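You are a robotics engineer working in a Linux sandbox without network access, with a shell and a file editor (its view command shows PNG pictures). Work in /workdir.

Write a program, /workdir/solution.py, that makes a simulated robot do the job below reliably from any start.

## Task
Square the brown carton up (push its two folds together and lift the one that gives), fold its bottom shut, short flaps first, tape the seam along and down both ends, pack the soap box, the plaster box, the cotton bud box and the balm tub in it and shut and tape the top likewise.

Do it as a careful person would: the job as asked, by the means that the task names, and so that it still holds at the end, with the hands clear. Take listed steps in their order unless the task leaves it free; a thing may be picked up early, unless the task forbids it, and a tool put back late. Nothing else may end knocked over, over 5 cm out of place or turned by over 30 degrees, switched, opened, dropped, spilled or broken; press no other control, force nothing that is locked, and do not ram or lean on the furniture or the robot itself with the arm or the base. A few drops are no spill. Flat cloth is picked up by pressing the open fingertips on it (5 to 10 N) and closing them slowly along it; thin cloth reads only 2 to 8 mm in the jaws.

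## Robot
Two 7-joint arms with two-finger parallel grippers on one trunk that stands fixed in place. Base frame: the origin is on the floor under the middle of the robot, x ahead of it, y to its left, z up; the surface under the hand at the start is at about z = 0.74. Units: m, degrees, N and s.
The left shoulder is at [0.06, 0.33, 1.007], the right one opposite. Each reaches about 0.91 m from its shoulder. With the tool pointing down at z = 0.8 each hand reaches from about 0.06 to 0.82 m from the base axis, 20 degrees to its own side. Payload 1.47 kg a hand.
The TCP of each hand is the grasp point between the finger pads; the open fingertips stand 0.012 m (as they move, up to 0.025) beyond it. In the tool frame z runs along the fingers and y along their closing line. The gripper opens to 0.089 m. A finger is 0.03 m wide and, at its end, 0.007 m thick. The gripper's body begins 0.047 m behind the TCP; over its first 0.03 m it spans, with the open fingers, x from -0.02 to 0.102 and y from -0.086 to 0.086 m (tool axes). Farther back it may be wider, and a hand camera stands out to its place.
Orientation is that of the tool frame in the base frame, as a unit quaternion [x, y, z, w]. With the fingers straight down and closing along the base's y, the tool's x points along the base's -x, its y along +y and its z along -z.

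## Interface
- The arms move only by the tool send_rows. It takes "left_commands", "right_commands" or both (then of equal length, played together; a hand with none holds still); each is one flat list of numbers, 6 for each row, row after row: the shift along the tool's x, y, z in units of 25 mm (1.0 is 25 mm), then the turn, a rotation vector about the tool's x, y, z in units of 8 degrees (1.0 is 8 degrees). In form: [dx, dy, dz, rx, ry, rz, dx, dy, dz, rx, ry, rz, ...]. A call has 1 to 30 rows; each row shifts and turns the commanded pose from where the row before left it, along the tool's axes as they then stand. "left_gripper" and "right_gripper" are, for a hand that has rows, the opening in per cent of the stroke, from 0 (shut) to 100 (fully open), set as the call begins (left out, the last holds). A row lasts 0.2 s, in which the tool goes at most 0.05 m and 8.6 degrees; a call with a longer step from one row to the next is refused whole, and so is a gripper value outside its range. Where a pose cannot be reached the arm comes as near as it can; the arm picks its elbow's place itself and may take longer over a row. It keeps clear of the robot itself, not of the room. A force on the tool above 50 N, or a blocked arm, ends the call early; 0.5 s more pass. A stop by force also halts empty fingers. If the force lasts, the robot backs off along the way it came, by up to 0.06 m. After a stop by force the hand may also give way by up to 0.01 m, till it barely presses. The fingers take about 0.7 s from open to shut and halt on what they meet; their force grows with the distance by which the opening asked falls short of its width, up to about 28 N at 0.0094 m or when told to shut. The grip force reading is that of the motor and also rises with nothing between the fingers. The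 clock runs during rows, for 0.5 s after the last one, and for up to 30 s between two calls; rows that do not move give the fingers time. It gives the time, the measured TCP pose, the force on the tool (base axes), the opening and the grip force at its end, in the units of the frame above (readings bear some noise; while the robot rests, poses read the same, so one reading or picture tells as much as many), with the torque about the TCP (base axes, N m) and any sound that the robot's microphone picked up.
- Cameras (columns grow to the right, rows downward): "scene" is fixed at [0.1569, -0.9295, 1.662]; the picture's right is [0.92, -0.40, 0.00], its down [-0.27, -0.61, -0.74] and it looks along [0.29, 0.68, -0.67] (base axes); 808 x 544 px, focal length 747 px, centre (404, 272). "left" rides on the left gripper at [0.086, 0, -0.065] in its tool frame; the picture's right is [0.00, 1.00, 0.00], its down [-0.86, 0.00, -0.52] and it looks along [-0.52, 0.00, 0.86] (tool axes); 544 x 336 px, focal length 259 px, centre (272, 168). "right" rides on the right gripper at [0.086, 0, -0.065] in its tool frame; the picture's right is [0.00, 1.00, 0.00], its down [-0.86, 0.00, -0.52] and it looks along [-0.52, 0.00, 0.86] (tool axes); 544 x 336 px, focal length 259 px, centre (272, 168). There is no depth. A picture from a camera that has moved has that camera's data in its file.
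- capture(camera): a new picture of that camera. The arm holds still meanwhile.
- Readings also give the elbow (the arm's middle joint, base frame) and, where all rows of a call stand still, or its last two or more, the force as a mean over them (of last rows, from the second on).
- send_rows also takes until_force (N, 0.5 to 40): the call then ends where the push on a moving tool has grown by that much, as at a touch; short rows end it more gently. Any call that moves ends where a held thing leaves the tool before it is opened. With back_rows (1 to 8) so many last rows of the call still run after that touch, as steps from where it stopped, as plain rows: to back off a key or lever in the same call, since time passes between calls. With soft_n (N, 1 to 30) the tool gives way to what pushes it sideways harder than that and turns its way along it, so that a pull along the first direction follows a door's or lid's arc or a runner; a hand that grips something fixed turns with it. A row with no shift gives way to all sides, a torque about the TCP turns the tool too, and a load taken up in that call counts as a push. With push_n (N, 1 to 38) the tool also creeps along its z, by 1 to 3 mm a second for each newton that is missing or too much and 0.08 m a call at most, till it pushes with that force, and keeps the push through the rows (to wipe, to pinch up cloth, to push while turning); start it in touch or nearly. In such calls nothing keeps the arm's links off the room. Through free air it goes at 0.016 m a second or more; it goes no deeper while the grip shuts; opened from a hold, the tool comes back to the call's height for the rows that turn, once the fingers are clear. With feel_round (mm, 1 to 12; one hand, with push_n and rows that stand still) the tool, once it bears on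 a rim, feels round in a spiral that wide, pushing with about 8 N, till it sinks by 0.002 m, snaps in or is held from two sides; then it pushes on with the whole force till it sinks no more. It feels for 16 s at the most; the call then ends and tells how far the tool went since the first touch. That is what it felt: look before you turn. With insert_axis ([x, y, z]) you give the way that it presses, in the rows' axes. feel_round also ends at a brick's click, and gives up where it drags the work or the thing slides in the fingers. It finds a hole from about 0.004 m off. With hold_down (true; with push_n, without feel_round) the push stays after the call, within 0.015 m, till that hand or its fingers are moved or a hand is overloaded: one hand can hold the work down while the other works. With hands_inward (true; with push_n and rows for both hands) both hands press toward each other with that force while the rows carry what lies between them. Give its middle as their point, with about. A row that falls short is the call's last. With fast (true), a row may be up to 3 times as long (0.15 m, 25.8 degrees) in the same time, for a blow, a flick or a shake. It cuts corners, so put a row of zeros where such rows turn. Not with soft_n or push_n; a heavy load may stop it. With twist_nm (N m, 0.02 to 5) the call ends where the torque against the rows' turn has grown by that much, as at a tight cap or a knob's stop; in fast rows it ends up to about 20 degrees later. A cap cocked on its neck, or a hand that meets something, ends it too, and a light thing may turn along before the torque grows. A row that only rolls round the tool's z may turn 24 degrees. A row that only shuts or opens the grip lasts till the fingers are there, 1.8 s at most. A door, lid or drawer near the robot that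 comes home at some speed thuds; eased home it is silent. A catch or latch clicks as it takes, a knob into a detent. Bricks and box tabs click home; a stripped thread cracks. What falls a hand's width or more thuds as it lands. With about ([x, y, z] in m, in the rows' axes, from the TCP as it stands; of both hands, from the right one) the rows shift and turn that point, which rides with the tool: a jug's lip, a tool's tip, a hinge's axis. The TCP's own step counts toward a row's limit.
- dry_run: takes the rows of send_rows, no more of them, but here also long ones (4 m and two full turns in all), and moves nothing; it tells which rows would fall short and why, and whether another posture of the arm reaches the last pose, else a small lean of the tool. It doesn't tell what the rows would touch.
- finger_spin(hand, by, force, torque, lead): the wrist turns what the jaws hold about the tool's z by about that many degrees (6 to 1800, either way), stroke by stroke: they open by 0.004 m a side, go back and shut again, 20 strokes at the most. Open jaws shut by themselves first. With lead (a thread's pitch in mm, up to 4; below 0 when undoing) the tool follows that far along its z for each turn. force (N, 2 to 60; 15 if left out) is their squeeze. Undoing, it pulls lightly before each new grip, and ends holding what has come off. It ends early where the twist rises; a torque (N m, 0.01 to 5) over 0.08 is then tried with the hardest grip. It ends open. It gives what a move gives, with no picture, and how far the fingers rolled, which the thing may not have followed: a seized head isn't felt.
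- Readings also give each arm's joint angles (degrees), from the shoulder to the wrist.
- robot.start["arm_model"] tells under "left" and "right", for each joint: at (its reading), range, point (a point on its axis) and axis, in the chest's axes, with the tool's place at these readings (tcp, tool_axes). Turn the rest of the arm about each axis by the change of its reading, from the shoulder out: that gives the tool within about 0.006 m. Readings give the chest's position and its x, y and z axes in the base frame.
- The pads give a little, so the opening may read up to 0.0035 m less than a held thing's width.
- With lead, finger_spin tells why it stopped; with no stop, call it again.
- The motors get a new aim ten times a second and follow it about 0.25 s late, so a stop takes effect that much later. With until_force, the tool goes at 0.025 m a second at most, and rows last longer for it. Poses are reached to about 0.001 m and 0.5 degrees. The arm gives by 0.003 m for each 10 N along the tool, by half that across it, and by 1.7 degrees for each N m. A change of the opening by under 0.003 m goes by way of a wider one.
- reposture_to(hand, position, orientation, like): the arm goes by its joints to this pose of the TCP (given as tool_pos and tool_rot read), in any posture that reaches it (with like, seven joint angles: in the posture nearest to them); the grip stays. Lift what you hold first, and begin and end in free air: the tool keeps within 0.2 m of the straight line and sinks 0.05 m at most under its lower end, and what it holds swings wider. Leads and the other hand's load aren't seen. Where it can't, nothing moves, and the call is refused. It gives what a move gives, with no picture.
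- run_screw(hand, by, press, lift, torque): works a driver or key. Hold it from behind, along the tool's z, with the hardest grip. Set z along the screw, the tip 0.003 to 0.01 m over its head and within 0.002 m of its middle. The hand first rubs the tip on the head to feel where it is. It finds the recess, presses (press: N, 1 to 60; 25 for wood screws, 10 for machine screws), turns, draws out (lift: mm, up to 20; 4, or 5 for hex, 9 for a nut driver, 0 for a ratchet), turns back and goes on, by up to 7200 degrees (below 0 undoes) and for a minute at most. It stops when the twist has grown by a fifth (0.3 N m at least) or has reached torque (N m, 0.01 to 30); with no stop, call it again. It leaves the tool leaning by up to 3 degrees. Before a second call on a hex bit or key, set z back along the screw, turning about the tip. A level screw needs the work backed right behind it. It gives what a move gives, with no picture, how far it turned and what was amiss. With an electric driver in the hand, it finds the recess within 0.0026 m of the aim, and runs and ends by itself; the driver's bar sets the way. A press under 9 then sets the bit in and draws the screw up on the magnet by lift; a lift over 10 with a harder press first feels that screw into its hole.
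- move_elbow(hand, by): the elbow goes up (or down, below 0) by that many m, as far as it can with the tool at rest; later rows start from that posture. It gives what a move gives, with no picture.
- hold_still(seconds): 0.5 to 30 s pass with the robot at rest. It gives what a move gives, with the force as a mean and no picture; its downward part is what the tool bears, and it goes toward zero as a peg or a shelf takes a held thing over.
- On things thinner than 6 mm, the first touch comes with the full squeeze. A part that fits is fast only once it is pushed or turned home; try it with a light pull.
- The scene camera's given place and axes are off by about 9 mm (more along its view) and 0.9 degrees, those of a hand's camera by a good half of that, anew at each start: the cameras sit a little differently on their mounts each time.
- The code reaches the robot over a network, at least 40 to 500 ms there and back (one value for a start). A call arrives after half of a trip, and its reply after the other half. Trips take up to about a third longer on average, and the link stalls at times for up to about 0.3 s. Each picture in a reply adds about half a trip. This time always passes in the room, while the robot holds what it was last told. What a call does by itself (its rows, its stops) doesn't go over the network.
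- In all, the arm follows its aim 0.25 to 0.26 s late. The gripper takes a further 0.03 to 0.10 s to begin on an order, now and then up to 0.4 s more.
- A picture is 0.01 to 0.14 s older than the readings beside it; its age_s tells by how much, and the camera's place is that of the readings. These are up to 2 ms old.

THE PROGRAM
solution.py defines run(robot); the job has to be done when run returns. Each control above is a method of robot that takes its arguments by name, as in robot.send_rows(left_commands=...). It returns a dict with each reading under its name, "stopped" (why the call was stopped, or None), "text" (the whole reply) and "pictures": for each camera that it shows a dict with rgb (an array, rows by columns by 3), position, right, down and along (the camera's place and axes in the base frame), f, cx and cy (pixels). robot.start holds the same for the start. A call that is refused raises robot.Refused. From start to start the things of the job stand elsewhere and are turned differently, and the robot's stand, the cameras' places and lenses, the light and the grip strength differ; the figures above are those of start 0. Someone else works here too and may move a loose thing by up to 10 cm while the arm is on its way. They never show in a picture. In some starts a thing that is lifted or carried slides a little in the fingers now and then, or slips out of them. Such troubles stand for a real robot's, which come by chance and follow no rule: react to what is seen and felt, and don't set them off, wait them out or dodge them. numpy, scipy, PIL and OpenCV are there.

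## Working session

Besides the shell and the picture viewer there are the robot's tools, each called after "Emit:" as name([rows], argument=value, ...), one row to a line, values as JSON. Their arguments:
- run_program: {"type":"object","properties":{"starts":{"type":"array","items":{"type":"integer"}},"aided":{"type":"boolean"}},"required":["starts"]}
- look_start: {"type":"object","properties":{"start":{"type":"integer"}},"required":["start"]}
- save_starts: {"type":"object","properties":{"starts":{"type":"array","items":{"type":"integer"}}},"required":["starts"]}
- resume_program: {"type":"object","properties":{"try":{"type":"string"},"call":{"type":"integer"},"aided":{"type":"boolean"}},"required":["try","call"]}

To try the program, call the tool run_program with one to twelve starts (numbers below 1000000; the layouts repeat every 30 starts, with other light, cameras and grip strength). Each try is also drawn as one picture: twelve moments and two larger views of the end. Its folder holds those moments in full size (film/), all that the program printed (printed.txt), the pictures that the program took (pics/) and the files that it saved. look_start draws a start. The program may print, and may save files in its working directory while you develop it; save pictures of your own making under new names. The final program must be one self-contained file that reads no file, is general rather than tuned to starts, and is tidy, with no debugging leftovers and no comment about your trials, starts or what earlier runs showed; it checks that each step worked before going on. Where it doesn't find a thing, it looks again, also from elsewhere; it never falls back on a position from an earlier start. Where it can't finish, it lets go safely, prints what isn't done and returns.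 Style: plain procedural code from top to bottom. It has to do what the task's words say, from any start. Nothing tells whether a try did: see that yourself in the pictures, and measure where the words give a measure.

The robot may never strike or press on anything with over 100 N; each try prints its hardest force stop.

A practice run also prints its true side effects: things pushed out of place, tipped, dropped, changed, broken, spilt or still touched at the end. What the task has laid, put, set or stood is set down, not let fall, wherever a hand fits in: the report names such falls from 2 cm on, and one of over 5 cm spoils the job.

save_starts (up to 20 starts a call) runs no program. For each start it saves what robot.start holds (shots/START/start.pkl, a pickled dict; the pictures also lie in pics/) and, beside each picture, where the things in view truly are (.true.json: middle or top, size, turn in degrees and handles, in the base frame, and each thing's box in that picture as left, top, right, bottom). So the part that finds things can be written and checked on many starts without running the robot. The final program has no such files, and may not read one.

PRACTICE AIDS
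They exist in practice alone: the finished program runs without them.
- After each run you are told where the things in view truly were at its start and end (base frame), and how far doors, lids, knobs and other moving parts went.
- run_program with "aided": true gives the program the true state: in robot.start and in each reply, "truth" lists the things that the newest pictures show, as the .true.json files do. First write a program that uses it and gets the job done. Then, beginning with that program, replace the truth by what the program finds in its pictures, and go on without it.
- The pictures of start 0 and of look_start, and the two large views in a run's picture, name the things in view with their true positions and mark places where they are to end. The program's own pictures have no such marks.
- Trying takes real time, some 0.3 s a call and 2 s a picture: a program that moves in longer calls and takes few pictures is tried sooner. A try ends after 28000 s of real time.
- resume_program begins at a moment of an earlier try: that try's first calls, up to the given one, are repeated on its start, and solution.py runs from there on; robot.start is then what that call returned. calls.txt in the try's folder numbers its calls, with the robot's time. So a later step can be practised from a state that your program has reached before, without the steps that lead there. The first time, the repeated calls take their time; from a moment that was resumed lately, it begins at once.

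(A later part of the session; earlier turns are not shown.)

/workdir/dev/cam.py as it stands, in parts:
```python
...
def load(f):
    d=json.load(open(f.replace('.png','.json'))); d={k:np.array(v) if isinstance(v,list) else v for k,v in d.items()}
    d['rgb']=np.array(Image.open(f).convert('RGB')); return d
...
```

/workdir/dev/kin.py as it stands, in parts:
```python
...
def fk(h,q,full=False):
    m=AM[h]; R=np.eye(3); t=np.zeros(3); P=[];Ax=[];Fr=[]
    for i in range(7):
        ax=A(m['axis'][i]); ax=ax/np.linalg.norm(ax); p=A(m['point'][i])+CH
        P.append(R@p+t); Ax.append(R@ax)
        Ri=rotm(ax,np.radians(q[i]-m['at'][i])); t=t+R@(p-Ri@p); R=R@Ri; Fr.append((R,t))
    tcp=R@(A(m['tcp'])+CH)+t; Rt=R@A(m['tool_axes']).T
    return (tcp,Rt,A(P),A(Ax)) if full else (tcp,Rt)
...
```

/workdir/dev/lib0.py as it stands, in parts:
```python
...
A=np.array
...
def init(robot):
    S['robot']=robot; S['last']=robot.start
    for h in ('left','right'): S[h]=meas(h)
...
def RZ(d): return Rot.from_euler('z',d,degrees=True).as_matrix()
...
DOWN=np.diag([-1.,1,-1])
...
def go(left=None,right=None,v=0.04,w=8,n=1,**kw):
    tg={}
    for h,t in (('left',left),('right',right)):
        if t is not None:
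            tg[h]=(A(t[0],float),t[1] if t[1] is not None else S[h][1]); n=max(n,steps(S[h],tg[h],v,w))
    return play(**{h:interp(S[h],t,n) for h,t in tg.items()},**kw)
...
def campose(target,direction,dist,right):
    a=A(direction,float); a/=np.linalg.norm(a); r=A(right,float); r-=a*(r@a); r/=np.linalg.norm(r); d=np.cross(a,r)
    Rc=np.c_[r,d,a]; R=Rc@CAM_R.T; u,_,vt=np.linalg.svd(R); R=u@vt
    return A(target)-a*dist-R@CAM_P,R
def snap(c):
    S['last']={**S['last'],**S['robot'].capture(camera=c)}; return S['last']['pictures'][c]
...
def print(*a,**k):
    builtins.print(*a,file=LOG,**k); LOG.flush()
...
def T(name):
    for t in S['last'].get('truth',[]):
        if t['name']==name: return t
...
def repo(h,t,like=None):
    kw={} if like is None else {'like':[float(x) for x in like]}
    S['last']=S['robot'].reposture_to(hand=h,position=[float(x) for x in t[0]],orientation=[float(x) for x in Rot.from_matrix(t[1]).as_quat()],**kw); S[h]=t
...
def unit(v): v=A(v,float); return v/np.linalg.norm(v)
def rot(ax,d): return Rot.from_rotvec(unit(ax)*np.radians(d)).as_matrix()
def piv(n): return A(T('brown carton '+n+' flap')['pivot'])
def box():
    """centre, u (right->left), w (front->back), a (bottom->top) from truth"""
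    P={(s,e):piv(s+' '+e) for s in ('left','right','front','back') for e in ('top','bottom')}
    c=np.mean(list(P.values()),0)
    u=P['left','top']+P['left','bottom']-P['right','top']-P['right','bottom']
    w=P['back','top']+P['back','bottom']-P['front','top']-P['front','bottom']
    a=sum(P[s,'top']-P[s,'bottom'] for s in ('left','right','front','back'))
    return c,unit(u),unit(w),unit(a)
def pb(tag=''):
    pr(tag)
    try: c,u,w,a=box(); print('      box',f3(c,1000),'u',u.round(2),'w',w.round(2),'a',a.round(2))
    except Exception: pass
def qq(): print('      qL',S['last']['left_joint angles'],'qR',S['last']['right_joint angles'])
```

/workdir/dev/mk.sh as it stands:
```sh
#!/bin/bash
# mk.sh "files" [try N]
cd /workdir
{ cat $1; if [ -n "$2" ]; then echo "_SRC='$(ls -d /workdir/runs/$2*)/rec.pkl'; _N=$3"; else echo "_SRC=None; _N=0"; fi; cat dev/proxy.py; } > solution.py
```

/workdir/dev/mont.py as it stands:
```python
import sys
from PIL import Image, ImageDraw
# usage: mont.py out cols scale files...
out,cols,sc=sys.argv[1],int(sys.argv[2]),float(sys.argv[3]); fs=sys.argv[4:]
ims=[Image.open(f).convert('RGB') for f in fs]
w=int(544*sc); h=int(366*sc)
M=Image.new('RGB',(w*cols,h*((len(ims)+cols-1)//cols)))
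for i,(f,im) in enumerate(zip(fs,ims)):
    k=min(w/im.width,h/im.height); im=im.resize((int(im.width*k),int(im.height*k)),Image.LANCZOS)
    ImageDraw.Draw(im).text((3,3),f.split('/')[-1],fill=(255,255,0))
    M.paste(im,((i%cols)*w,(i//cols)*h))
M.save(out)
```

```bash
cd /workdir; python3 - <<'EOF'
s=open('dev/lib0.py').read()
i=s.index('def piv(n)'); j=s.index('def pb(')
s=s[:i]+'''def box():
    """centre, u (right->left), w (front->back), a (bottom->top) from truth"""
    out=[]
    for n in ('back','right','left'):
        t=T('brown carton %s wall'%n)
        if not t: continue
        ax=unit(t['axis']); d=A(t['centre'])-t['pivot']; d=unit(d-ax*(d@ax)); W=180-t['now'] if n=='back' else t['now']
        if n=='back': u=d; w=rot(ax,W)@-u; c=A(t['centre'])-0.0765*w
        else:
            w=d if n=='right' else -d; u=-rot(ax,-W)@w; c=A(t['centre'])+(0.1115*u if n=='right' else -0.1115*u)
        out.append((c,u,w,-ax))
    c,u,w,a=np.mean(out,0)
    return c,unit(u),unit(w),unit(a)
'''+s[j:]
open('dev/lib0.py','w').write(s)
EOF
dev/mk.sh "dev/lib0.py dev/e3.py" 017 23; cat runs/017_start5/log.txt | cut -c1-200 | tail -22
```

```text
#2 down t=8 L[570,125,767] e[-1,1,1] F[-0,0,-1] R[570,-288,766] e[-1,1,-1] F[-1,0,-0] C[0.571,-0.005,0.742] y-90 t0 W2.0 
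#3 in t=10 L[572,114,766] e[1,5,-0] F[-0,5,1] R[572,-278,765] e[2,-5,-1] F[-0,-6,2] C[0.572,-0.005,0.742] y-90 t0 W2.0 
#11 pressed t=19 L[576,112,766] e[5,27,0] F[-2,32,6] R[575,-276,766] e[4,-27,-0] F[-1,-34,2] C[0.576,-0.004,0.742] y-90 t0 W2.0 
#12 up t=20 L[576,112,766] e[5,27,0] F[-3,32,7] R[576,-276,767] e[5,-27,-2] F[1,-34,-1] C[0.576,-0.004,0.742] y-90 t0 W2.4 
#13 up t=21 L[576,112,766] e[5,27,0] F[-3,33,7] R[575,-276,771] e[4,-27,-1] F[-0,-34,1] C[0.576,-0.004,0.742] y-90 t0 W4.0 
#14 up t=22 L[576,112,767] e[5,27,1] F[-3,33,6] R[576,-275,775] e[5,-27,-1] F[-1,-34,1] C[0.576,-0.004,0.742] y-90 t0 W5.3 
[ 0.0048 -0.0107  0.0177]
#15 ease t=24 L[578,114,766] e[2,10,-0] F[1,10,1] R[578,-274,787] e[2,-9,-1] F[-0,-12,1] C[0.578,-0.004,0.742] y-90 t0 W10.0 
#16 th30 t=26 L[578,115,766] e[2,10,-0] F[-1,13,1] R[578,-257,837] e[3,-9,1] F[-1,-14,6] C[0.578,-0.005,0.742] y-90 t0 W30.6 
#17 th45 t=28 L[579,116,767] e[2,12,0] F[-2,15,2] R[578,-232,870] e[2,-8,3] F[-0,-13,9] C[0.578,-0.005,0.742] y-90 t0 W46.5 
#18 th60 t=30 L[578,115,768] e[2,11,1] F[-1,14,2] R[579,-198,895] e[4,-6,4] F[-1,-11,9] C[0.579,-0.01,0.742] y-90 t0 W65.1 
#19 th75 t=31 L[577,108,767] e[1,1,0] F[0,3,-0] R[576,-160,905] e[-0,-3,-0] F[-0,-4,-0] C[0.576,-0.06,0.742] y-90 t0 W100.8 
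#20 th90 t=33 L[577,112,767] e[1,-0,1] F[1,3,-1] R[575,-120,910] e[-0,-2,-1] F[0,-3,2] C[0.576,-0.063,0.76] y-90 t0 W118.3 
#21 th100 t=35 L[577,115,766] e[1,-1,1] F[0,0,-1] R[574,-91,910] e[-1,0,1] F[-0,1,3] C[0.578,-0.049,0.742] y-89 t0 W112.5 
#22 off t=36 L[576,115,765] e[0,-1,0] F[1,0,-0] R[574,-113,969] e[-2,-1,1] F[0,0,-0] C[0.578,-0.049,0.742] y-89 t0 W63.8 
#23 clear t=39 L[575,133,967] e[-1,-3,2] F[1,-0,0] R[578,-313,1018] e[2,-1,-1] F[0,0,1] C[0.578,-0.049,0.742] y-89 t0 W63.6 
```

Emit:
resume_program(try="017_start5", call=23, aided=true)

```text
start 5: the program ran to its end; ended at 57 s after 9 calls; force stops 0; side effects: carton back is still touched; carton left is still touched; picture: runs/018_start5/film.png
truly, at the start (base frame, m): brown carton middle [0.571, -0.005, 0.742], turned -90.0 degrees; soap box middle [0.524, 0.305, 0.761], turned -90.0 degrees; brown carton inside top [0.526, -0.005, 0.818], turned -90.0 degrees; plaster box middle [0.524, 0.215, 0.759], turned -90.0 degrees; cotton bud box middle [0.646, 0.305, 0.763], turned -90.0 degrees; balm tub middle [0.646, 0.215, 0.762], turned -90.0 degrees; brown carton back bottom flap middle [0.482, -0.155, 0.751], turned to 0.0 degrees (shut 90.0, open 0.0); brown carton right bottom flap middle [0.486, -0.19, 0.744], turned to -0.0 degrees (shut 90.0, open 0.0); brown carton front bottom flap middle [0.482, -0.005, 0.742], turned to 0.0 degrees (shut 90.0, open 0.0); brown carton left bottom flap middle [0.486, 0.03, 0.748], turned to 0.0 degrees (shut 90.0, open 0.0); brown carton back wall middle [0.571, -0.155, 0.751], turned to 178.0 degrees (shut 90.0, open 0.0); brown carton right wall middle [0.571, -0.19, 0.744], turned to 2.0 degrees (shut 90.0, open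 0.0); goods board middle [0.586, 0.26, 0.744], turned -90.0 degrees; brown carton left wall middle [0.571, 0.03, 0.748], turned to 2.0 degrees (shut 90.0, open 0.0); brown carton back top flap middle [0.66, -0.155, 0.751], turned to 0.0 degrees (shut 90.0, open 0.0); brown carton right top flap middle [0.656, -0.19, 0.744], turned to -0.0 degrees (shut 90.0, open 0.0)
truly, at the end (base frame, m): brown carton middle [0.573, 0.009, 0.742], turned -89.0 degrees; soap box middle [0.524, 0.305, 0.761], turned -90.0 degrees; brown carton inside top [0.529, 0.008, 0.818], turned -89.0 degrees; plaster box middle [0.524, 0.215, 0.759], turned -90.0 degrees; cotton bud box middle [0.646, 0.305, 0.763], turned -90.0 degrees; balm tub middle [0.646, 0.215, 0.762], turned -90.0 degrees; brown carton left wall middle [0.573, 0.061, 0.792], turned to 38.5 degrees (shut 90.0, open 0.0); brown carton right wall middle [0.575, -0.161, 0.789], turned to 38.5 degrees (shut 90.0, open 0.0); brown carton left top flap middle [0.658, 0.062, 0.792], turned to 0.0 degrees (shut 90.0, open 0.0); brown carton left bottom flap middle [0.488, 0.06, 0.792], turned to 0.0 degrees (shut 90.0, open 0.0); brown carton right top flap middle [0.66, -0.16, 0.789], turned to -0.0 degrees (shut 90.0, open 0.0); brown carton front top flap middle [0.662, 0.01, 0.742], turned to 0.5 degrees (shut 90.0, open 0.0); brown carton back wall middle [0.575, -0.109, 0.839], turned to 141.6 degrees (shut 90.0, open 0.0); brown carton right bottom flap middle [0.49, -0.162, 0.789], turned to 0.0 degrees (shut 90.0, open 0.0); brown carton front bottom flap middle [0.485, 0.008, 0.742], turned to 0.5 degrees (shut 90.0, open 0.0); brown carton back top flap middle [0.663, -0.108, 0.839], turned to 0.0 degrees (shut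 90.0, open 0.0)
truly, parts that move: brown carton back bottom flap turns from 90 (shut) to 0 (open) degrees: 0 at the start, 0 to 0 on the way, -0 at the end; brown carton right bottom flap turns from 90 (shut) to 0 (open) degrees: -0 at the start, -0 to -0 on the way, 0 at the end; brown carton front bottom flap turns from 90 (shut) to 0 (open) degrees: 0 at the start, 0 to 0.5 on the way, 0.5 at the end; brown carton left bottom flap turns from 90 (shut) to 0 (open) degrees: 0 at the start, 0 to 0 on the way, 0 at the end; brown carton back wall turns from 90 (shut) to 0 (open) degrees: 178 at the start, 61.7 to 178 on the way, 141.6 at the end; brown carton right wall turns from 90 (shut) to 0 (open) degrees: 2 at the start, 2 to 118.3 on the way, 38.5 at the end; brown carton left wall turns from 90 (shut) to 0 (open) degrees: 2 at the start, 2 to 118.3 on the way, 38.5 at the end; brown carton back top flap turns from 90 (shut) to 0 (open) degrees: 0 at the start, 0 to 0 on the way, 0 at the end
```

```bash
cd /workdir; cat runs/018_start5/log.txt | cut -c1-200 | tail -21
```

```text
#22 off t=36 L[576,115,765] e[0,-1,0] F[1,0,-0] R[574,-113,969] e[-2,-1,1] F[0,0,-0] C[0.578,-0.049,0.742] y-89 t0 W63.8 
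#23 clear t=39 L[575,133,967] e[-1,-3,2] F[1,-0,0] R[578,-313,1018] e[2,-1,-1] F[0,0,1] C[0.578,-0.049,0.742] y-89 t0 W63.6 
      box 578,-82,811 u [-0.02  1.    0.02] w [ 0.01 -0.46  0.89] a [1.   0.02 0.  ]
#24 over t=42 L[578,109,935] e[0,0,1] F[0,0,-0] R[587,-271,934] e[1,1,0] F[-1,0,0] C[0.578,-0.049,0.742] y-89 t0 G[0.642,-0.423,0.769] y8 t0 W63.6 
      box 578,-82,811 u [-0.02  1.    0.02] w [ 0.01 -0.46  0.89] a [1.   0.02 0.  ]
      qL [-67.8, 71.2, 84.1, 133.4, 10.3, 8.1, -140.2] qR [94.6, -69.1, -98.2, 123.8, 9.5, 37.1, -145.5]
#25 down t=44 L[579,102,877] e[0,0,0] F[1,1,-0] R[586,-267,877] e[0,0,0] F[-0,0,-1] C[0.578,-0.049,0.742] y-89 t0 G[0.642,-0.423,0.769] y8 t0 W63.6 STOP stopped in row 5 (left hand): the arm was block
      box 578,-82,811 u [-0.02  1.    0.02] w [ 0.01 -0.46  0.89] a [1.   0.02 0.  ]
      qL [-64.4, 77.6, 77.6, 132.2, 6.8, 5.0, -144.8] qR [97.4, -73.7, -104.3, 123.6, 6.7, 34.3, -149.8]
#26 half 0.135 t=45 L[578,101,874] e[0,0,0] F[0,0,0] R[588,-265,874] e[0,0,0] F[0,0,0] C[0.578,-0.049,0.742] y-89 t0 G[0.642,-0.423,0.769] y8 t0 W63.6 STOP stopped in row 3 (left hand): the arm was bl
      box 578,-82,811 u [-0.02  1.    0.02] w [ 0.01 -0.46  0.89] a [1.   0.02 0.  ]
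#27 half 0.125 t=48 L[582,94,878] e[0,0,0] F[-0,-1,1] R[585,-261,867] e[0,0,0] F[-0,-0,-0] C[0.578,-0.049,0.742] y-89 t0 G[0.642,-0.423,0.769] y8 t0 W63.6 STOP stopped in row 4 (left hand): the arm wa
      box 578,-82,811 u [-0.02  1.    0.02] w [ 0.01 -0.46  0.89] a [1.   0.02 0.  ]
#28 half 0.118 t=51 L[586,74,860] e[0,0,0] F[0,-1,0] R[585,-246,843] e[0,0,0] F[-1,-0,0] C[0.574,-0.026,0.742] y-88 t0 W56.7 STOP stopped in row 10 (left hand): the arm was blocked (upper arm on somet
      box 575,-67,807 u [-0.04  1.    0.02] w [ 0.02 -0.57  0.82] a [1.   0.04 0.  ]
#29 half 0.113 t=54 L[582,62,822] e[2,6,8] F[-1,12,13] R[590,-235,817] e[6,-15,3] F[2,-18,7] C[0.577,0.007,0.742] y-87 t0 W43.3 
      box 580,-47,795 u [-0.05  1.    0.01] w [ 0.04 -0.73  0.68] a [1.   0.05 0.  ]
#30 half 0.11 t=56 L[582,62,821] e[3,9,7] F[-4,14,15] R[592,-234,817] e[7,-17,3] F[5,-20,8] ROT2.7 C[0.577,0.008,0.742] y-87 t0 W42.8 
      box 580,-47,796 u [-0.05  1.    0.02] w [ 0.04 -0.75  0.66] a [1.   0.05 0.  ]
#31 half 0.107 t=57 L[582,61,821] e[3,11,7] F[-3,18,15] R[594,-234,817] e[9,-20,3] F[7,-22,6] ROT2.9 C[0.577,0.008,0.742] y-87 t0 W41.9 
      box 580,-47,794 u [-0.05  1.    0.02] w [ 0.04 -0.76  0.65] a [1.   0.05 0.  ]
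```

View /workdir/runs/018_start5/film.png

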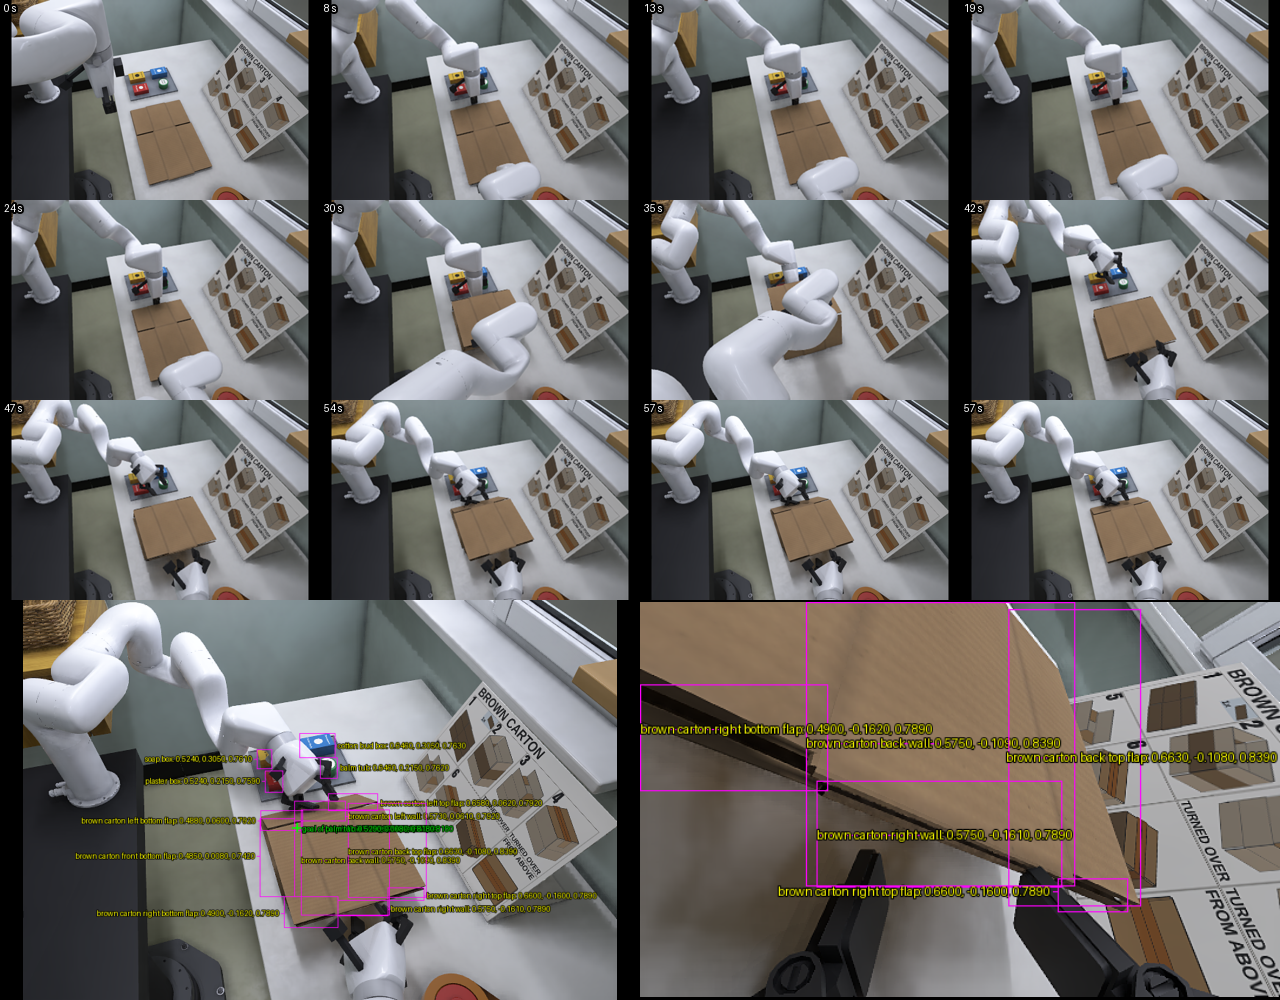

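```bash
cd /workdir; grep -o "STOP.*" runs/018_start5/log.txt | head -2; python3 - <<'EOF'
import pickle
f=open('/workdir/runs/018_start5/rec.pkl','rb'); L=[]
try:
    while True: L.append(pickle.load(f))
except EOFError: pass
print(L[25][2]['text'])
for s in range(30):
    d=pickle.load(open(f'/workdir/shots/{s}/start.pkl','rb'))
    print(s,d['left_joint angles'],d['right_joint angles'],d['left_tool_pos'],d['right_tool_pos'])
EOF
python3 dev/mont.py tmp/a.png 5 0.42 $(for s in $(seq 0 29); do echo shots/$s/pics/000_scene.png; done)
```

```text
STOP stopped in row 5 (left hand): the arm was blocked; the commanded pose is now the measured 
STOP stopped in row 3 (left hand): the arm was blocked (upper arm on something outside); the co
time_s: 43.9
left_tool_pos: [0.5788, 0.1018, 0.877]
left_tool_rot: [-0.407, 0.693, -0.582, -0.124]
left_contact_force: [1.3, 0.8, -0.4]
left_moment: [0.02, 0.0, 0.0]
left_width: 0.062
left_gripper_force: 0.0
left_joint angles: [-64.4, 77.6, 77.6, 132.2, 6.8, 5.0, -144.8]
left_elbow: [0.2318, 0.5678, 1.0589]
right_tool_pos: [0.5859, -0.2673, 0.8768]
right_tool_rot: [0.394, 0.699, 0.581, -0.136]
right_contact_force: [-0.5, 0.1, -0.9]
right_moment: [0.04, -0.04, -0.02]
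right_width: 0.0621
right_gripper_force: 0.1
right_joint angles: [97.4, -73.7, -104.3, 123.6, 6.7, 34.3, -149.8]
right_elbow: [0.1471, -0.6076, 1.0769]
left joints allow a turn about the tool's z of: [90.0, -360.0]
right joints allow a turn about the tool's z of: [360.0, -60.0]
the left upper arm leant on something, up to 22 N
chest position: [0.0001, -0.0004, 1.007]
chest axes: [[1.0, 0.0001, -0.0001], [-0.0001, 1.0, 0.0004], [0.0001, -0.0004, 1.0]]
stops so far: 1
stopped in row 5 (left hand): the arm was blocked; the commanded pose is now the measured one
0 [65.7, -29.9, -53.4, 120.0, -23.9, 79.9, -159.2] [23.8, 5.5, 13.2, 109.0, -1.4, 65.6, -142.5] [0.4588, 0.3341, 1.0394] [0.4616, -0.033, 0.9758]
1 [29.3, -22.4, -19.0, 126.2, -7.4, 75.1, -166.4] [28.9, -5.8, 0.7, 113.1, 0.1, 72.6, -150.4] [0.4284, 0.2865, 1.0367] [0.4501, -0.108, 1.0284]
2 [-34.2, -23.9, 26.3, 119.4, 10.4, 82.5, 168.7] [46.2, -15.0, -8.0, 115.5, -2.1, 79.3, -141.1] [0.4305, 0.3381, 1.0776] [0.3819, -0.0876, 1.0694]
3 [108.5, -43.5, -80.6, 100.3, -42.8, 88.9, -147.5] [36.3, -6.9, -7.4, 118.1, -1.0, 68.8, -150.7] [0.5538, 0.3187, 1.0291] [0.4471, -0.1195, 1.0058]
4 [58.3, -20.5, -30.4, 116.7, -10.3, 81.4, -149.0] [30.5, -4.1, 0.2, 113.9, 0.0, 70.1, -149.4] [0.4228, 0.1876, 1.0744] [0.4524, -0.0975, 1.0127]
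5 [53.9, -41.3, -30.4, 126.8, -19.5, 90.4, -150.0] [49.3, -17.8, -11.7, 115.6, -3.6, 81.9, -141.3] [0.3625, 0.288, 1.0851] [0.3771, -0.1054, 1.0834]
6 [35.2, -7.0, -22.5, 119.0, -2.9, 67.5, -166.0] [45.6, -15.0, -7.4, 115.7, -2.0, 79.2, -141.2] [0.4924, 0.2411, 0.9974] [0.3816, -0.0877, 1.0683]
7 [78.7, -27.1, -58.7, 124.3, -24.1, 72.2, -149.1] [28.4, -6.2, 1.1, 109.5, 0.1, 76.6, -150.6] [0.4627, 0.2554, 0.996] [0.4497, -0.1093, 1.0534]
8 [70.7, -37.2, -52.3, 125.2, -29.0, 81.0, -150.1] [49.2, -17.3, -11.5, 118.0, -3.4, 78.9, -141.1] [0.4363, 0.3078, 1.0262] [0.3786, -0.101, 1.0653]
9 [52.6, -25.6, -27.3, 119.5, -11.5, 83.7, -151.1] [36.5, -6.5, -7.8, 120.6, -1.0, 65.8, -150.8] [0.4072, 0.2201, 1.0826] [0.4467, -0.1207, 0.9876]
10 [-39.4, -20.7, 12.7, 118.1, 4.6, 82.1, 151.9] [21.3, 18.5, 18.3, 90.6, -6.1, 71.8, -139.4] [0.4032, 0.4807, 1.0826] [0.5133, 0.0071, 0.9881]
11 [87.2, -30.7, -63.1, 119.5, -27.9, 77.1, -145.5] [42.6, -8.1, -13.5, 114.4, -2.0, 73.4, -150.1] [0.4718, 0.2506, 1.0147] [0.4464, -0.1226, 1.0339]
12 [52.8, -29.3, -42.9, 131.1, -20.5, 72.3, -159.7] [27.1, -1.7, 5.3, 109.4, 0.2, 72.3, -147.7] [0.4295, 0.3174, 0.9998] [0.4563, -0.0773, 1.0242]
13 [36.5, -25.4, -16.4, 126.5, -7.1, 78.1, -156.9] [83.3, -28.2, -49.6, 120.3, -21.5, 79.6, -138.6] [0.4007, 0.2315, 1.0511] [0.4257, -0.1818, 1.0436]
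14 [81.4, -48.2, -44.8, 125.1, -31.9, 92.8, -133.8] [30.3, -5.1, -0.1, 110.4, 0.0, 74.7, -149.8] [0.3851, 0.2562, 1.0664] [0.4515, -0.1018, 1.0408]
15 [70.4, -24.6, -41.5, 124.9, -16.8, 74.6, -143.8] [25.8, -3.4, 5.3, 110.5, 0.3, 72.9, -149.0] [0.4216, 0.1903, 1.0243] [0.4538, -0.0903, 1.0294]
16 [37.9, -19.6, -14.6, 117.3, -4.9, 81.8, -155.2] [83.2, -19.9, -51.0, 120.7, -16.1, 72.8, -141.1] [0.4177, 0.1991, 1.0809] [0.437, -0.1526, 1.0165]
17 [47.4, -25.1, -40.5, 130.4, -17.0, 70.0, -164.3] [28.6, 5.1, 9.0, 101.6, -0.8, 73.3, -142.2] [0.4392, 0.3253, 0.9954] [0.4619, -0.0249, 1.0235]
18 [83.8, -33.8, -51.5, 126.8, -26.6, 77.3, -136.1] [43.6, -13.4, -5.0, 114.2, -1.2, 79.2, -141.1] [0.4172, 0.2003, 1.0142] [0.3839, -0.0779, 1.069]
19 [65.6, -41.7, -37.5, 127.0, -23.9, 88.4, -143.4] [42.4, -8.4, -13.6, 117.4, -2.1, 70.8, -150.4] [0.3779, 0.2671, 1.0682] [0.4452, -0.1266, 1.0178]
20 [35.4, -28.4, -17.0, 129.2, -8.2, 78.3, -157.9] [-20.3, 10.2, 43.6, 106.2, -7.7, 66.5, -154.1] [0.3909, 0.2481, 1.0472] [0.5398, -0.1524, 0.9759]
21 [78.0, -30.5, -57.7, 126.4, -26.7, 73.0, -147.3] [82.5, -24.4, -50.8, 123.7, -19.5, 73.2, -139.9] [0.4533, 0.2623, 0.993] [0.4302, -0.1708, 1.0117]
22 [-53.4, -43.1, 33.3, 127.7, 22.0, 90.3, 152.3] [30.1, -5.3, 0.0, 109.4, 0.0, 76.0, -149.9] [0.3666, 0.3461, 1.0778] [0.451, -0.103, 1.0491]
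23 [-92.7, -16.4, 72.7, 109.3, 16.2, 76.2, 155.4] [29.6, 0.0, 3.9, 108.9, 0.0, 71.1, -146.5] [0.5101, 0.4225, 1.037] [0.4582, -0.0661, 1.0154]
24 [75.9, -39.3, -44.7, 126.9, -26.6, 84.0, -138.4] [37.8, -11.5, 1.2, 114.0, 0.2, 77.5, -141.1] [0.3982, 0.2359, 1.0436] [0.3862, -0.0648, 1.0593]
25 [35.0, -28.8, -16.6, 127.6, -8.1, 80.3, -158.3] [34.0, -6.5, -4.6, 113.4, -0.5, 73.1, -150.4] [0.3891, 0.2504, 1.059] [0.4487, -0.1124, 1.0318]
26 [-54.0, -17.1, 41.6, 115.3, 11.5, 77.9, 163.9] [27.9, -1.0, 5.2, 105.8, 0.1, 75.3, -147.0] [0.474, 0.3737, 1.0542] [0.4572, -0.0711, 1.0423]
27 [-23.9, -8.5, 7.9, 120.6, 1.3, 67.9, 163.5] [26.3, 16.1, 15.5, 82.8, -4.3, 81.7, -138.2] [0.4758, 0.4449, 1.0005] [0.492, 0.0196, 1.0544]
28 [-56.6, -15.3, 35.5, 124.2, 9.5, 68.6, 154.5] [29.6, 10.3, 12.2, 94.8, -2.2, 75.2, -137.9] [0.4523, 0.4539, 1.0004] [0.4626, 0.0147, 1.0266]
29 [70.6, -47.8, -38.6, 125.7, -27.7, 94.4, -140.0] [27.0, 3.4, 9.4, 101.3, -0.6, 75.2, -143.4] [0.3668, 0.2823, 1.0825] [0.4614, -0.0371, 1.0375]
```

View /workdir/tmp/a.png

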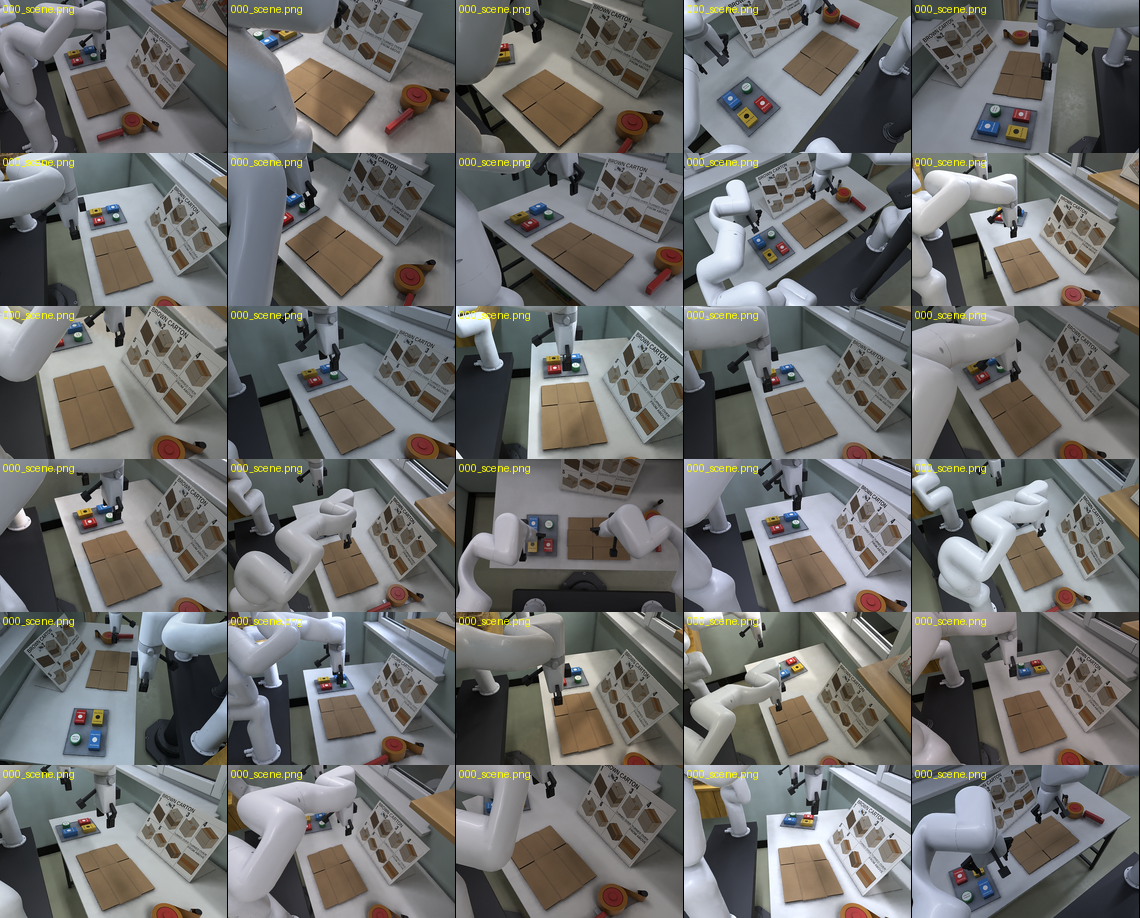

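```bash
cd /workdir; cat > dev/fitik.py <<'EOF'
import sys; sys.path.insert(0,'dev')
from kin import *
import glob
def load(p):
    f=open(p,'rb'); L=[]
    try:
        while True: L.append(pickle.load(f))
    except EOFError: pass
    return L
def segs():
    seen=set()
    for p in sorted(glob.glob('runs/*/rec.pkl')):
        L=load(p); prev=L[0]
        for i,(n,kw,rep) in enumerate(L[1:],1):
            if isinstance(rep,tuple) or 'time_s' not in rep or 'left_joint angles' not in rep: continue
            if n=='send_rows' and not rep['stopped']:
                for h in ('left','right'):
                    if h+'_commands' in kw:
                        q0=A(prev[h+'_joint angles']); q1=A(rep[h+'_joint angles']); key=(h,tuple(q0),tuple(q1))
                        if np.abs(q1-q0).max()>8 and key not in seen:
                            seen.add(key); yield p,i,h,q0,q1,A(kw[h+'_commands']).reshape(-1,6)
            prev=rep
def track(h,q,rows,W=np.ones(7)):
    p,R=fk(h,q); q=q.copy()
    for r in rows:
        for k in range(3):
            p=p+R@r[:3]*0.025/3; R=R@Rot.from_rotvec(np.radians(r[3:]*8/3)).as_matrix()
            for it in range(2):
                pp,RR,P,Ax=fk(h,q,True); e=np.r_[p-pp,Rot.from_matrix(R@RR.T).as_rotvec()]
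                J=np.vstack([np.cross(Ax,pp-P).T,Ax.T]); q=q+np.degrees(W*(J.T@np.linalg.solve((J*W)@J.T+1e-6*np.eye(6),e)))
    return q
if __name__=='__main__':
    for p,i,h,q0,q1,rows in segs():
        q=track(h,q0,rows)
        print(p[5:8],i,h[0],len(rows),q0.round().astype(int),q1.round().astype(int),(q1-q).round().astype(int))
EOF
python3 dev/fitik.py | awk 'NR%2==0' | head -70
```

```text
008 1 r 10 [  49  -18  -12  116   -4   82 -141] [ 118  -46 -115  117  -30   46 -163] [ 91 -72 -84   1 -74  -6  50]
009 22 l 5 [ -26   42   44  115    4   27 -175] [ -40   54   55  116   -3   26 -177] [ -4   4   4   0 -11   0   8]
010 29 l 5 [ -40   54   55  116   -3   26 -176] [ -55   59   70  117  -23   36 -161] [ -6  12   8   0 -22   2  16]
010 30 l 9 [ -55   59   70  117  -23   36 -161] [ -97   31  127  110  -24   90 -146] [-1  0 -1  0 -1  0 -2]
010 36 r 12 [ 91 -10 -55 104  -8  82 -53] [ 105  -15  -66  104  -14   83 -138] [0 1 0 0 1 0 0]
011 1 l 11 [  54  -41  -30  127  -20   90 -150] [  56   37  -32  100   25   50 -168] [0 0 0 0 0 0 0]
011 3 r 8 [ 118  -29 -116   99  -28   70 -171] [ 113  -42 -117  108  -44   59 -172] [-3 -4  6 -1 -6  3  4]
011 11 r 22 [ 105  -43  -96   98  -43   80 -173] [ 108  -77  -96  114   19   50 -135] [-1 -1  0  1 -1 -1  0]
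013 26 r 3 [ 100  -76  -96  126   20   48 -138] [ 100  -82  -99  126   13   46 -152] [0 0 0 1 0 0 0]
013 50 r 13 [  83  -94 -106  144   -9   42 -163] [ 123  -81  -98   90   14   58 -106] [-1  0  1  1  0  0  0]
013 68 r 5 [ 146  -88 -106   52   15   74  -80] [ 139  -84 -107   66   18   68  -83] [ 0  1 -2  0  3  0 -1]
013 72 r 6 [ 132  -80 -104   78   19   63  -84] [ 159  -91 -108   29   16   83  -66] [-30  10  -6  57   7 -25 -10]
013 83 r 5 [161 -98 -93  23   1  85 -63] [145 -97 -95  53   1  72 -64] [ 1  0  0 -2  1  1  0]
013 87 r 5 [134 -93 -94  71   0  64 -62] [160 -96 -94  25   2  85 -55] [-11   1 -14  19  11  -8  -4]
013 100 r 5 [144 -99 -94  54  -1  71 -57] [137 -99 -95  66  -2  66 -57] [ 0  0  0 -1  0  0  0]
014 29 l 7 [ -40   54   55  116   -3   26 -176] [ -42   21   66   98  -20   74 -151] [-9  4 11  1 -6  1  4]
014 30 r 3 [ 152  -32 -115   93  -30   75 -138] [ 138  -30 -113  104  -30   67 -145] [-1  0  1  0  0  0  0]
014 36 r 3 [ 156  -35 -116   92  -33   73 -135] [ 140  -31 -114  104  -31   66 -144] [ 1  0 -1  0  1  0  0]
014 39 r 13 [ 170  -48 -121   86  -42   71 -125] [ 157  -40 -115   92  -37   72 -131] [0 0 0 0 0 0 0]
014 44 r 25 [ 138  -38 -113  107  -39   62 -140] [ 176  -57 -117   78  -51   75 -120] [-3 -4  7 -1 -6  4  2]
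014 48 r 5 [ 160  -46 -108   85  -44   81 -127] [ 133  -45 -103  105  -47   70 -136] [0 0 0 0 0 0 0]
014 51 r 13 [ 176  -62 -113   77  -57   77 -117] [ 158  -52 -103   87  -51   82 -123] [ 0 -1  1  0 -1  1  0]
014 56 r 25 [ 132  -53 -100  106  -55   73 -131] [ 176  -71 -105   74  -67   82 -114] [-2 -7  9 -2 -9  6  2]
015 29 l 6 [ -40   54   55  116   -3   26 -176] [ -38   20   59  105  -19   66 -152] [-7  2  8  1 -4  0  2]
015 30 l 6 [ -38   20   59  105  -19   66 -152] [  -9  -39   62  163   22   16 -146] [  4   3  -7   1 -12  -1   8]
015 32 l 4 [ -68  -39  122  140   14    1 -128] [ -79  -41  129  135   12   -2 -129] [ 0  0  0  0 -1  0  1]
015 37 r 12 [ 110  -51  -96  120  -27   50 -154] [ 103  -57 -102  120  -33   52 -163] [-1 -1  1  0 -1  1  1]
015 40 r 14 [ 114  -51  -96  120  -29   50 -150] [ 103  -57 -102  120  -33   52 -163] [-1  0  0  0  0  0  0]
015 43 r 17 [ 117  -51  -96  119  -30   48 -148] [ 103  -58 -102  120  -34   52 -162] [-1  0  0  0  0  0  0]
015 46 r 22 [ 126  -51 -101  118  -31   43 -144] [ 104  -58 -102  120  -34   52 -162] [ 0 -1  0  0 -1  0  0]
015 49 r 26 [ 132  -51 -106  118  -33   39 -141] [ 104  -57 -102  120  -33   51 -162] [0 0 0 0 0 0 0]
015 52 r 28 [ 134  -52 -107  116  -33   38 -141] [ 104  -57 -102  120  -33   51 -162] [ 1  0 -2  2 -1 -2  1]
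015 55 r 30 [ 137  -54 -108  115  -35   37 -139] [ 103  -57 -101  120  -34   52 -162] [ 0  0  0  0  0  0 -1]
016 51 r 16 [ 107  -54  -96  120  -30   52 -156] [ 125  -50 -101  119  -31   43 -144] [-1  0  0  0  0  0  0]
016 56 r 16 [ 107  -54  -96  120  -30   52 -156] [ 126  -51 -101  118  -31   43 -144] [0 0 0 0 0 0 0]
016 61 r 14 [ 106  -54  -96  120  -31   53 -157] [ 121  -51  -99  119  -30   46 -146] [0 0 0 0 0 0 0]
016 66 r 18 [ 107  -54  -96  120  -30   52 -156] [ 130  -51 -104  118  -32   41 -142] [0 0 0 0 0 0 0]
016 70 r 17 [ 108  -53  -96  120  -29   52 -155] [ 130  -51 -104  118  -32   40 -142] [0 0 0 0 0 0 0]
017 20 l 5 [   9   32   12  111   16   33 -174] [ -27   42   44  115    4   27 -176] [-19   8  20   2 -28  -5  19]
017 23 l 6 [ -40   54   55  116   -4   26 -176] [ -61   48   84  112  -12   49 -158] [ -3  12   8   0 -17   0  13]
018 24 l 10 [ -61   48   84  112  -12   49 -158] [ -68   71   84  133   10    8 -140] [ 0  0  0  0 -2  1  1]
```

```bash
cd /workdir; cat dev/cam.py; cat > dev/e4.py <<'EOF'
def run(robot):
    init(robot)
    go(right=([0.45,-0.3,1.1],DOWN))
    repo('left',([0.40,0.25,1.1],RZ(180)@DOWN),[-10,-20,0,120,0,80,0]); qq()
    repo('right',([0.40,-0.25,1.1],RZ(180)@DOWN),[10,-20,0,120,0,80,0]); qq()
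    def aim(h,pos,tg):
        a=unit(A(tg)-pos); go(**{h:campose(A(pos)+a,a,1,np.cross(a,Z))}); qq(); snap(h)
    aim('left',[0.45,0.15,1.15],[0.25,0.65,0.95])
    aim('left',[0.55,0.30,1.15],[0.25,0.65,0.95])
    aim('left',[0.45,0.25,1.15],[0.8,0.65,0.95])
    aim('right',[0.45,-0.1,1.15],[0.9,-0.5,1.1])
    aim('right',[0.45,-0.3,1.15],[0.9,-0.5,1.1])
    aim('right',[0.45,-0.2,1.15],[0.3,-0.8,0.9])
EOF
dev/mk.sh "dev/lib0.py dev/e4.py"
```

```text
import json,numpy as np
from PIL import Image
def load(f):
    d=json.load(open(f.replace('.png','.json'))); d={k:np.array(v) if isinstance(v,list) else v for k,v in d.items()}
    d['rgb']=np.array(Image.open(f).convert('RGB')); return d
def ray(p,u,v): return p['along']+p['right']*(u-p['cx'])/p['f']+p['down']*(v-p['cy'])/p['f']
def onz(p,u,v,z):
    r=ray(p,u,v); return p['position']+r*(z-p['position'][2])/r[2]
def proj(p,X):
    d=np.asarray(X)-p['position']; z=d@p['along']; return np.stack([p['cx']+p['f']*(d@p['right'])/z,p['cy']+p['f']*(d@p['down'])/z],-1)
def tri(obs):
    M=np.zeros((3,3));b=np.zeros(3)
    for p,u,v in obs:
        r=ray(p,u,v); r/=np.linalg.norm(r); P=np.eye(3)-np.outer(r,r); M+=P; b+=P@p['position']
    return np.linalg.solve(M,b)
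```

Emit:
run_program(starts=[5], aided=true)

```text
start 5: the program ran to its end; ended at 32 s after 15 calls; force stops 0; side effects: none; picture: runs/019_start5/film.png
truly, at the start (base frame, m): brown carton middle [0.571, -0.005, 0.742], turned -90.0 degrees; soap box middle [0.524, 0.305, 0.761], turned -90.0 degrees; brown carton inside top [0.526, -0.005, 0.818], turned -90.0 degrees; plaster box middle [0.524, 0.215, 0.759], turned -90.0 degrees; cotton bud box middle [0.646, 0.305, 0.763], turned -90.0 degrees; balm tub middle [0.646, 0.215, 0.762], turned -90.0 degrees; brown carton back bottom flap middle [0.482, -0.155, 0.751], turned to 0.0 degrees (shut 90.0, open 0.0); brown carton right bottom flap middle [0.486, -0.19, 0.744], turned to -0.0 degrees (shut 90.0, open 0.0); brown carton front bottom flap middle [0.482, -0.005, 0.742], turned to 0.0 degrees (shut 90.0, open 0.0); brown carton left bottom flap middle [0.486, 0.03, 0.748], turned to 0.0 degrees (shut 90.0, open 0.0); brown carton back wall middle [0.571, -0.155, 0.751], turned to 178.0 degrees (shut 90.0, open 0.0); brown carton right wall middle [0.571, -0.19, 0.744], turned to 2.0 degrees (shut 90.0, open 0.0); goods board middle [0.586, 0.26, 0.744], turned -90.0 degrees; brown carton left wall middle [0.571, 0.03, 0.748], turned to 2.0 degrees (shut 90.0, open 0.0); brown carton back top flap middle [0.66, -0.155, 0.751], turned to 0.0 degrees (shut 90.0, open 0.0); brown carton right top flap middle [0.656, -0.19, 0.744], turned to -0.0 degrees (shut 90.0, open 0.0)
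truly, at the end (base frame, m): cotton bud box middle [0.646, 0.305, 0.763], turned -90.0 degrees; balm tub middle [0.646, 0.215, 0.762], turned -90.0 degrees; brown carton right bottom flap middle [0.486, -0.19, 0.744], turned to -0.0 degrees (shut 90.0, open 0.0); goods board middle [0.586, 0.26, 0.744], turned -90.0 degrees; brown carton back bottom flap middle [0.482, -0.155, 0.751], turned to 0.0 degrees (shut 90.0, open 0.0); brown carton right wall middle [0.571, -0.19, 0.744], turned to 2.0 degrees (shut 90.0, open 0.0); brown carton back wall middle [0.571, -0.155, 0.751], turned to 178.0 degrees (shut 90.0, open 0.0); brown carton right top flap middle [0.656, -0.19, 0.744], turned to -0.0 degrees (shut 90.0, open 0.0); red tape gun middle [0.642, -0.423, 0.769], turned 8.0 degrees; brown carton back top flap middle [0.66, -0.155, 0.751], turned to 0.0 degrees (shut 90.0, open 0.0); brown carton front bottom flap middle [0.482, -0.005, 0.742], turned to 0.0 degrees (shut 90.0, open 0.0); brown carton left wall middle [0.571, 0.03, 0.748], turned to 2.0 degrees (shut 90.0, open 0.0)
truly, parts that move: brown carton back bottom flap turns from 90 (shut) to 0 (open) degrees: 0 at the start, 0 to 0 on the way, 0 at the end; brown carton right bottom flap turns from 90 (shut) to 0 (open) degrees: -0 at the start, -0 to -0 on the way, -0 at the end; brown carton front bottom flap turns from 90 (shut) to 0 (open) degrees: 0 at the start, 0 to 0 on the way, 0 at the end; brown carton left bottom flap turns from 90 (shut) to 0 (open) degrees: 0 at the start, 0 to 0 on the way, 0 at the end; brown carton back wall turns from 90 (shut) to 0 (open) degrees: 178 at the start, 178 to 178 on the way, 178 at the end; brown carton right wall turns from 90 (shut) to 0 (open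) degrees: 2 at the start, 2 to 2 on the way, 2 at the end; brown carton left wall turns from 90 (shut) to 0 (open) degrees: 2 at the start, 2 to 2 on the way, 2 at the end; brown carton back top flap turns from 90 (shut) to 0 (open) degrees: 0 at the start, 0 to 0 on the way, 0 at the end
```

```bash
cd /workdir; cat runs/019_start5/log.txt; ls runs/019_start5/pics/*.png; python3 dev/mont.py tmp/a.png 3 1 $(ls runs/019_start5/pics/*.png | grep -v 000_)
```

```text
      qL [-1.2, -25.2, 11.0, 118.9, 4.5, 85.9, 8.5] qR [39.7, -18.9, -29.1, 112.1, -9.1, 84.7, -167.2]
      qL [-1.1, -25.2, 11.0, 118.9, 4.5, 85.9, 8.4] qR [10.0, -24.9, 2.5, 119.1, 1.2, 85.5, 12.3]
      qL [-91.5, -60.6, 110.7, 93.9, -31.3, 118.9, 107.1] qR [10.0, -24.9, 2.5, 119.1, 1.1, 85.5, 12.2]
      qL [-123.2, -68.7, 110.1, 75.1, -28.0, 120.1, 100.1] qR [10.0, -24.9, 2.5, 119.1, 1.1, 85.4, 12.2]
      qL [-49.6, -43.0, 76.6, 146.8, -81.4, 55.6, 140.8] qR [10.0, -24.8, 2.4, 119.1, 1.2, 85.5, 12.2]
      qL [-49.7, -43.1, 76.7, 146.8, -81.4, 55.7, 140.7] qR [-58.0, -89.3, 86.0, 134.2, -46.2, 37.0, 125.4]
      qL [-49.8, -43.0, 76.8, 146.7, -81.4, 55.7, 140.7] qR [-100.0, 26.2, 114.4, 160.3, -157.9, 100.6, 142.7]
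      qL [-49.7, -43.0, 76.7, 146.7, -81.4, 55.7, 140.8] qR [-93.1, -42.5, 119.7, 105.8, -42.5, 113.6, 120.4]
runs/019_start5/pics/000_left.png
runs/019_start5/pics/000_right.png
runs/019_start5/pics/000_scene.png
runs/019_start5/pics/007_left.png
runs/019_start5/pics/009_left.png
runs/019_start5/pics/012_left.png
runs/019_start5/pics/014_right.png
runs/019_start5/pics/017_right.png
runs/019_start5/pics/019_right.png
```

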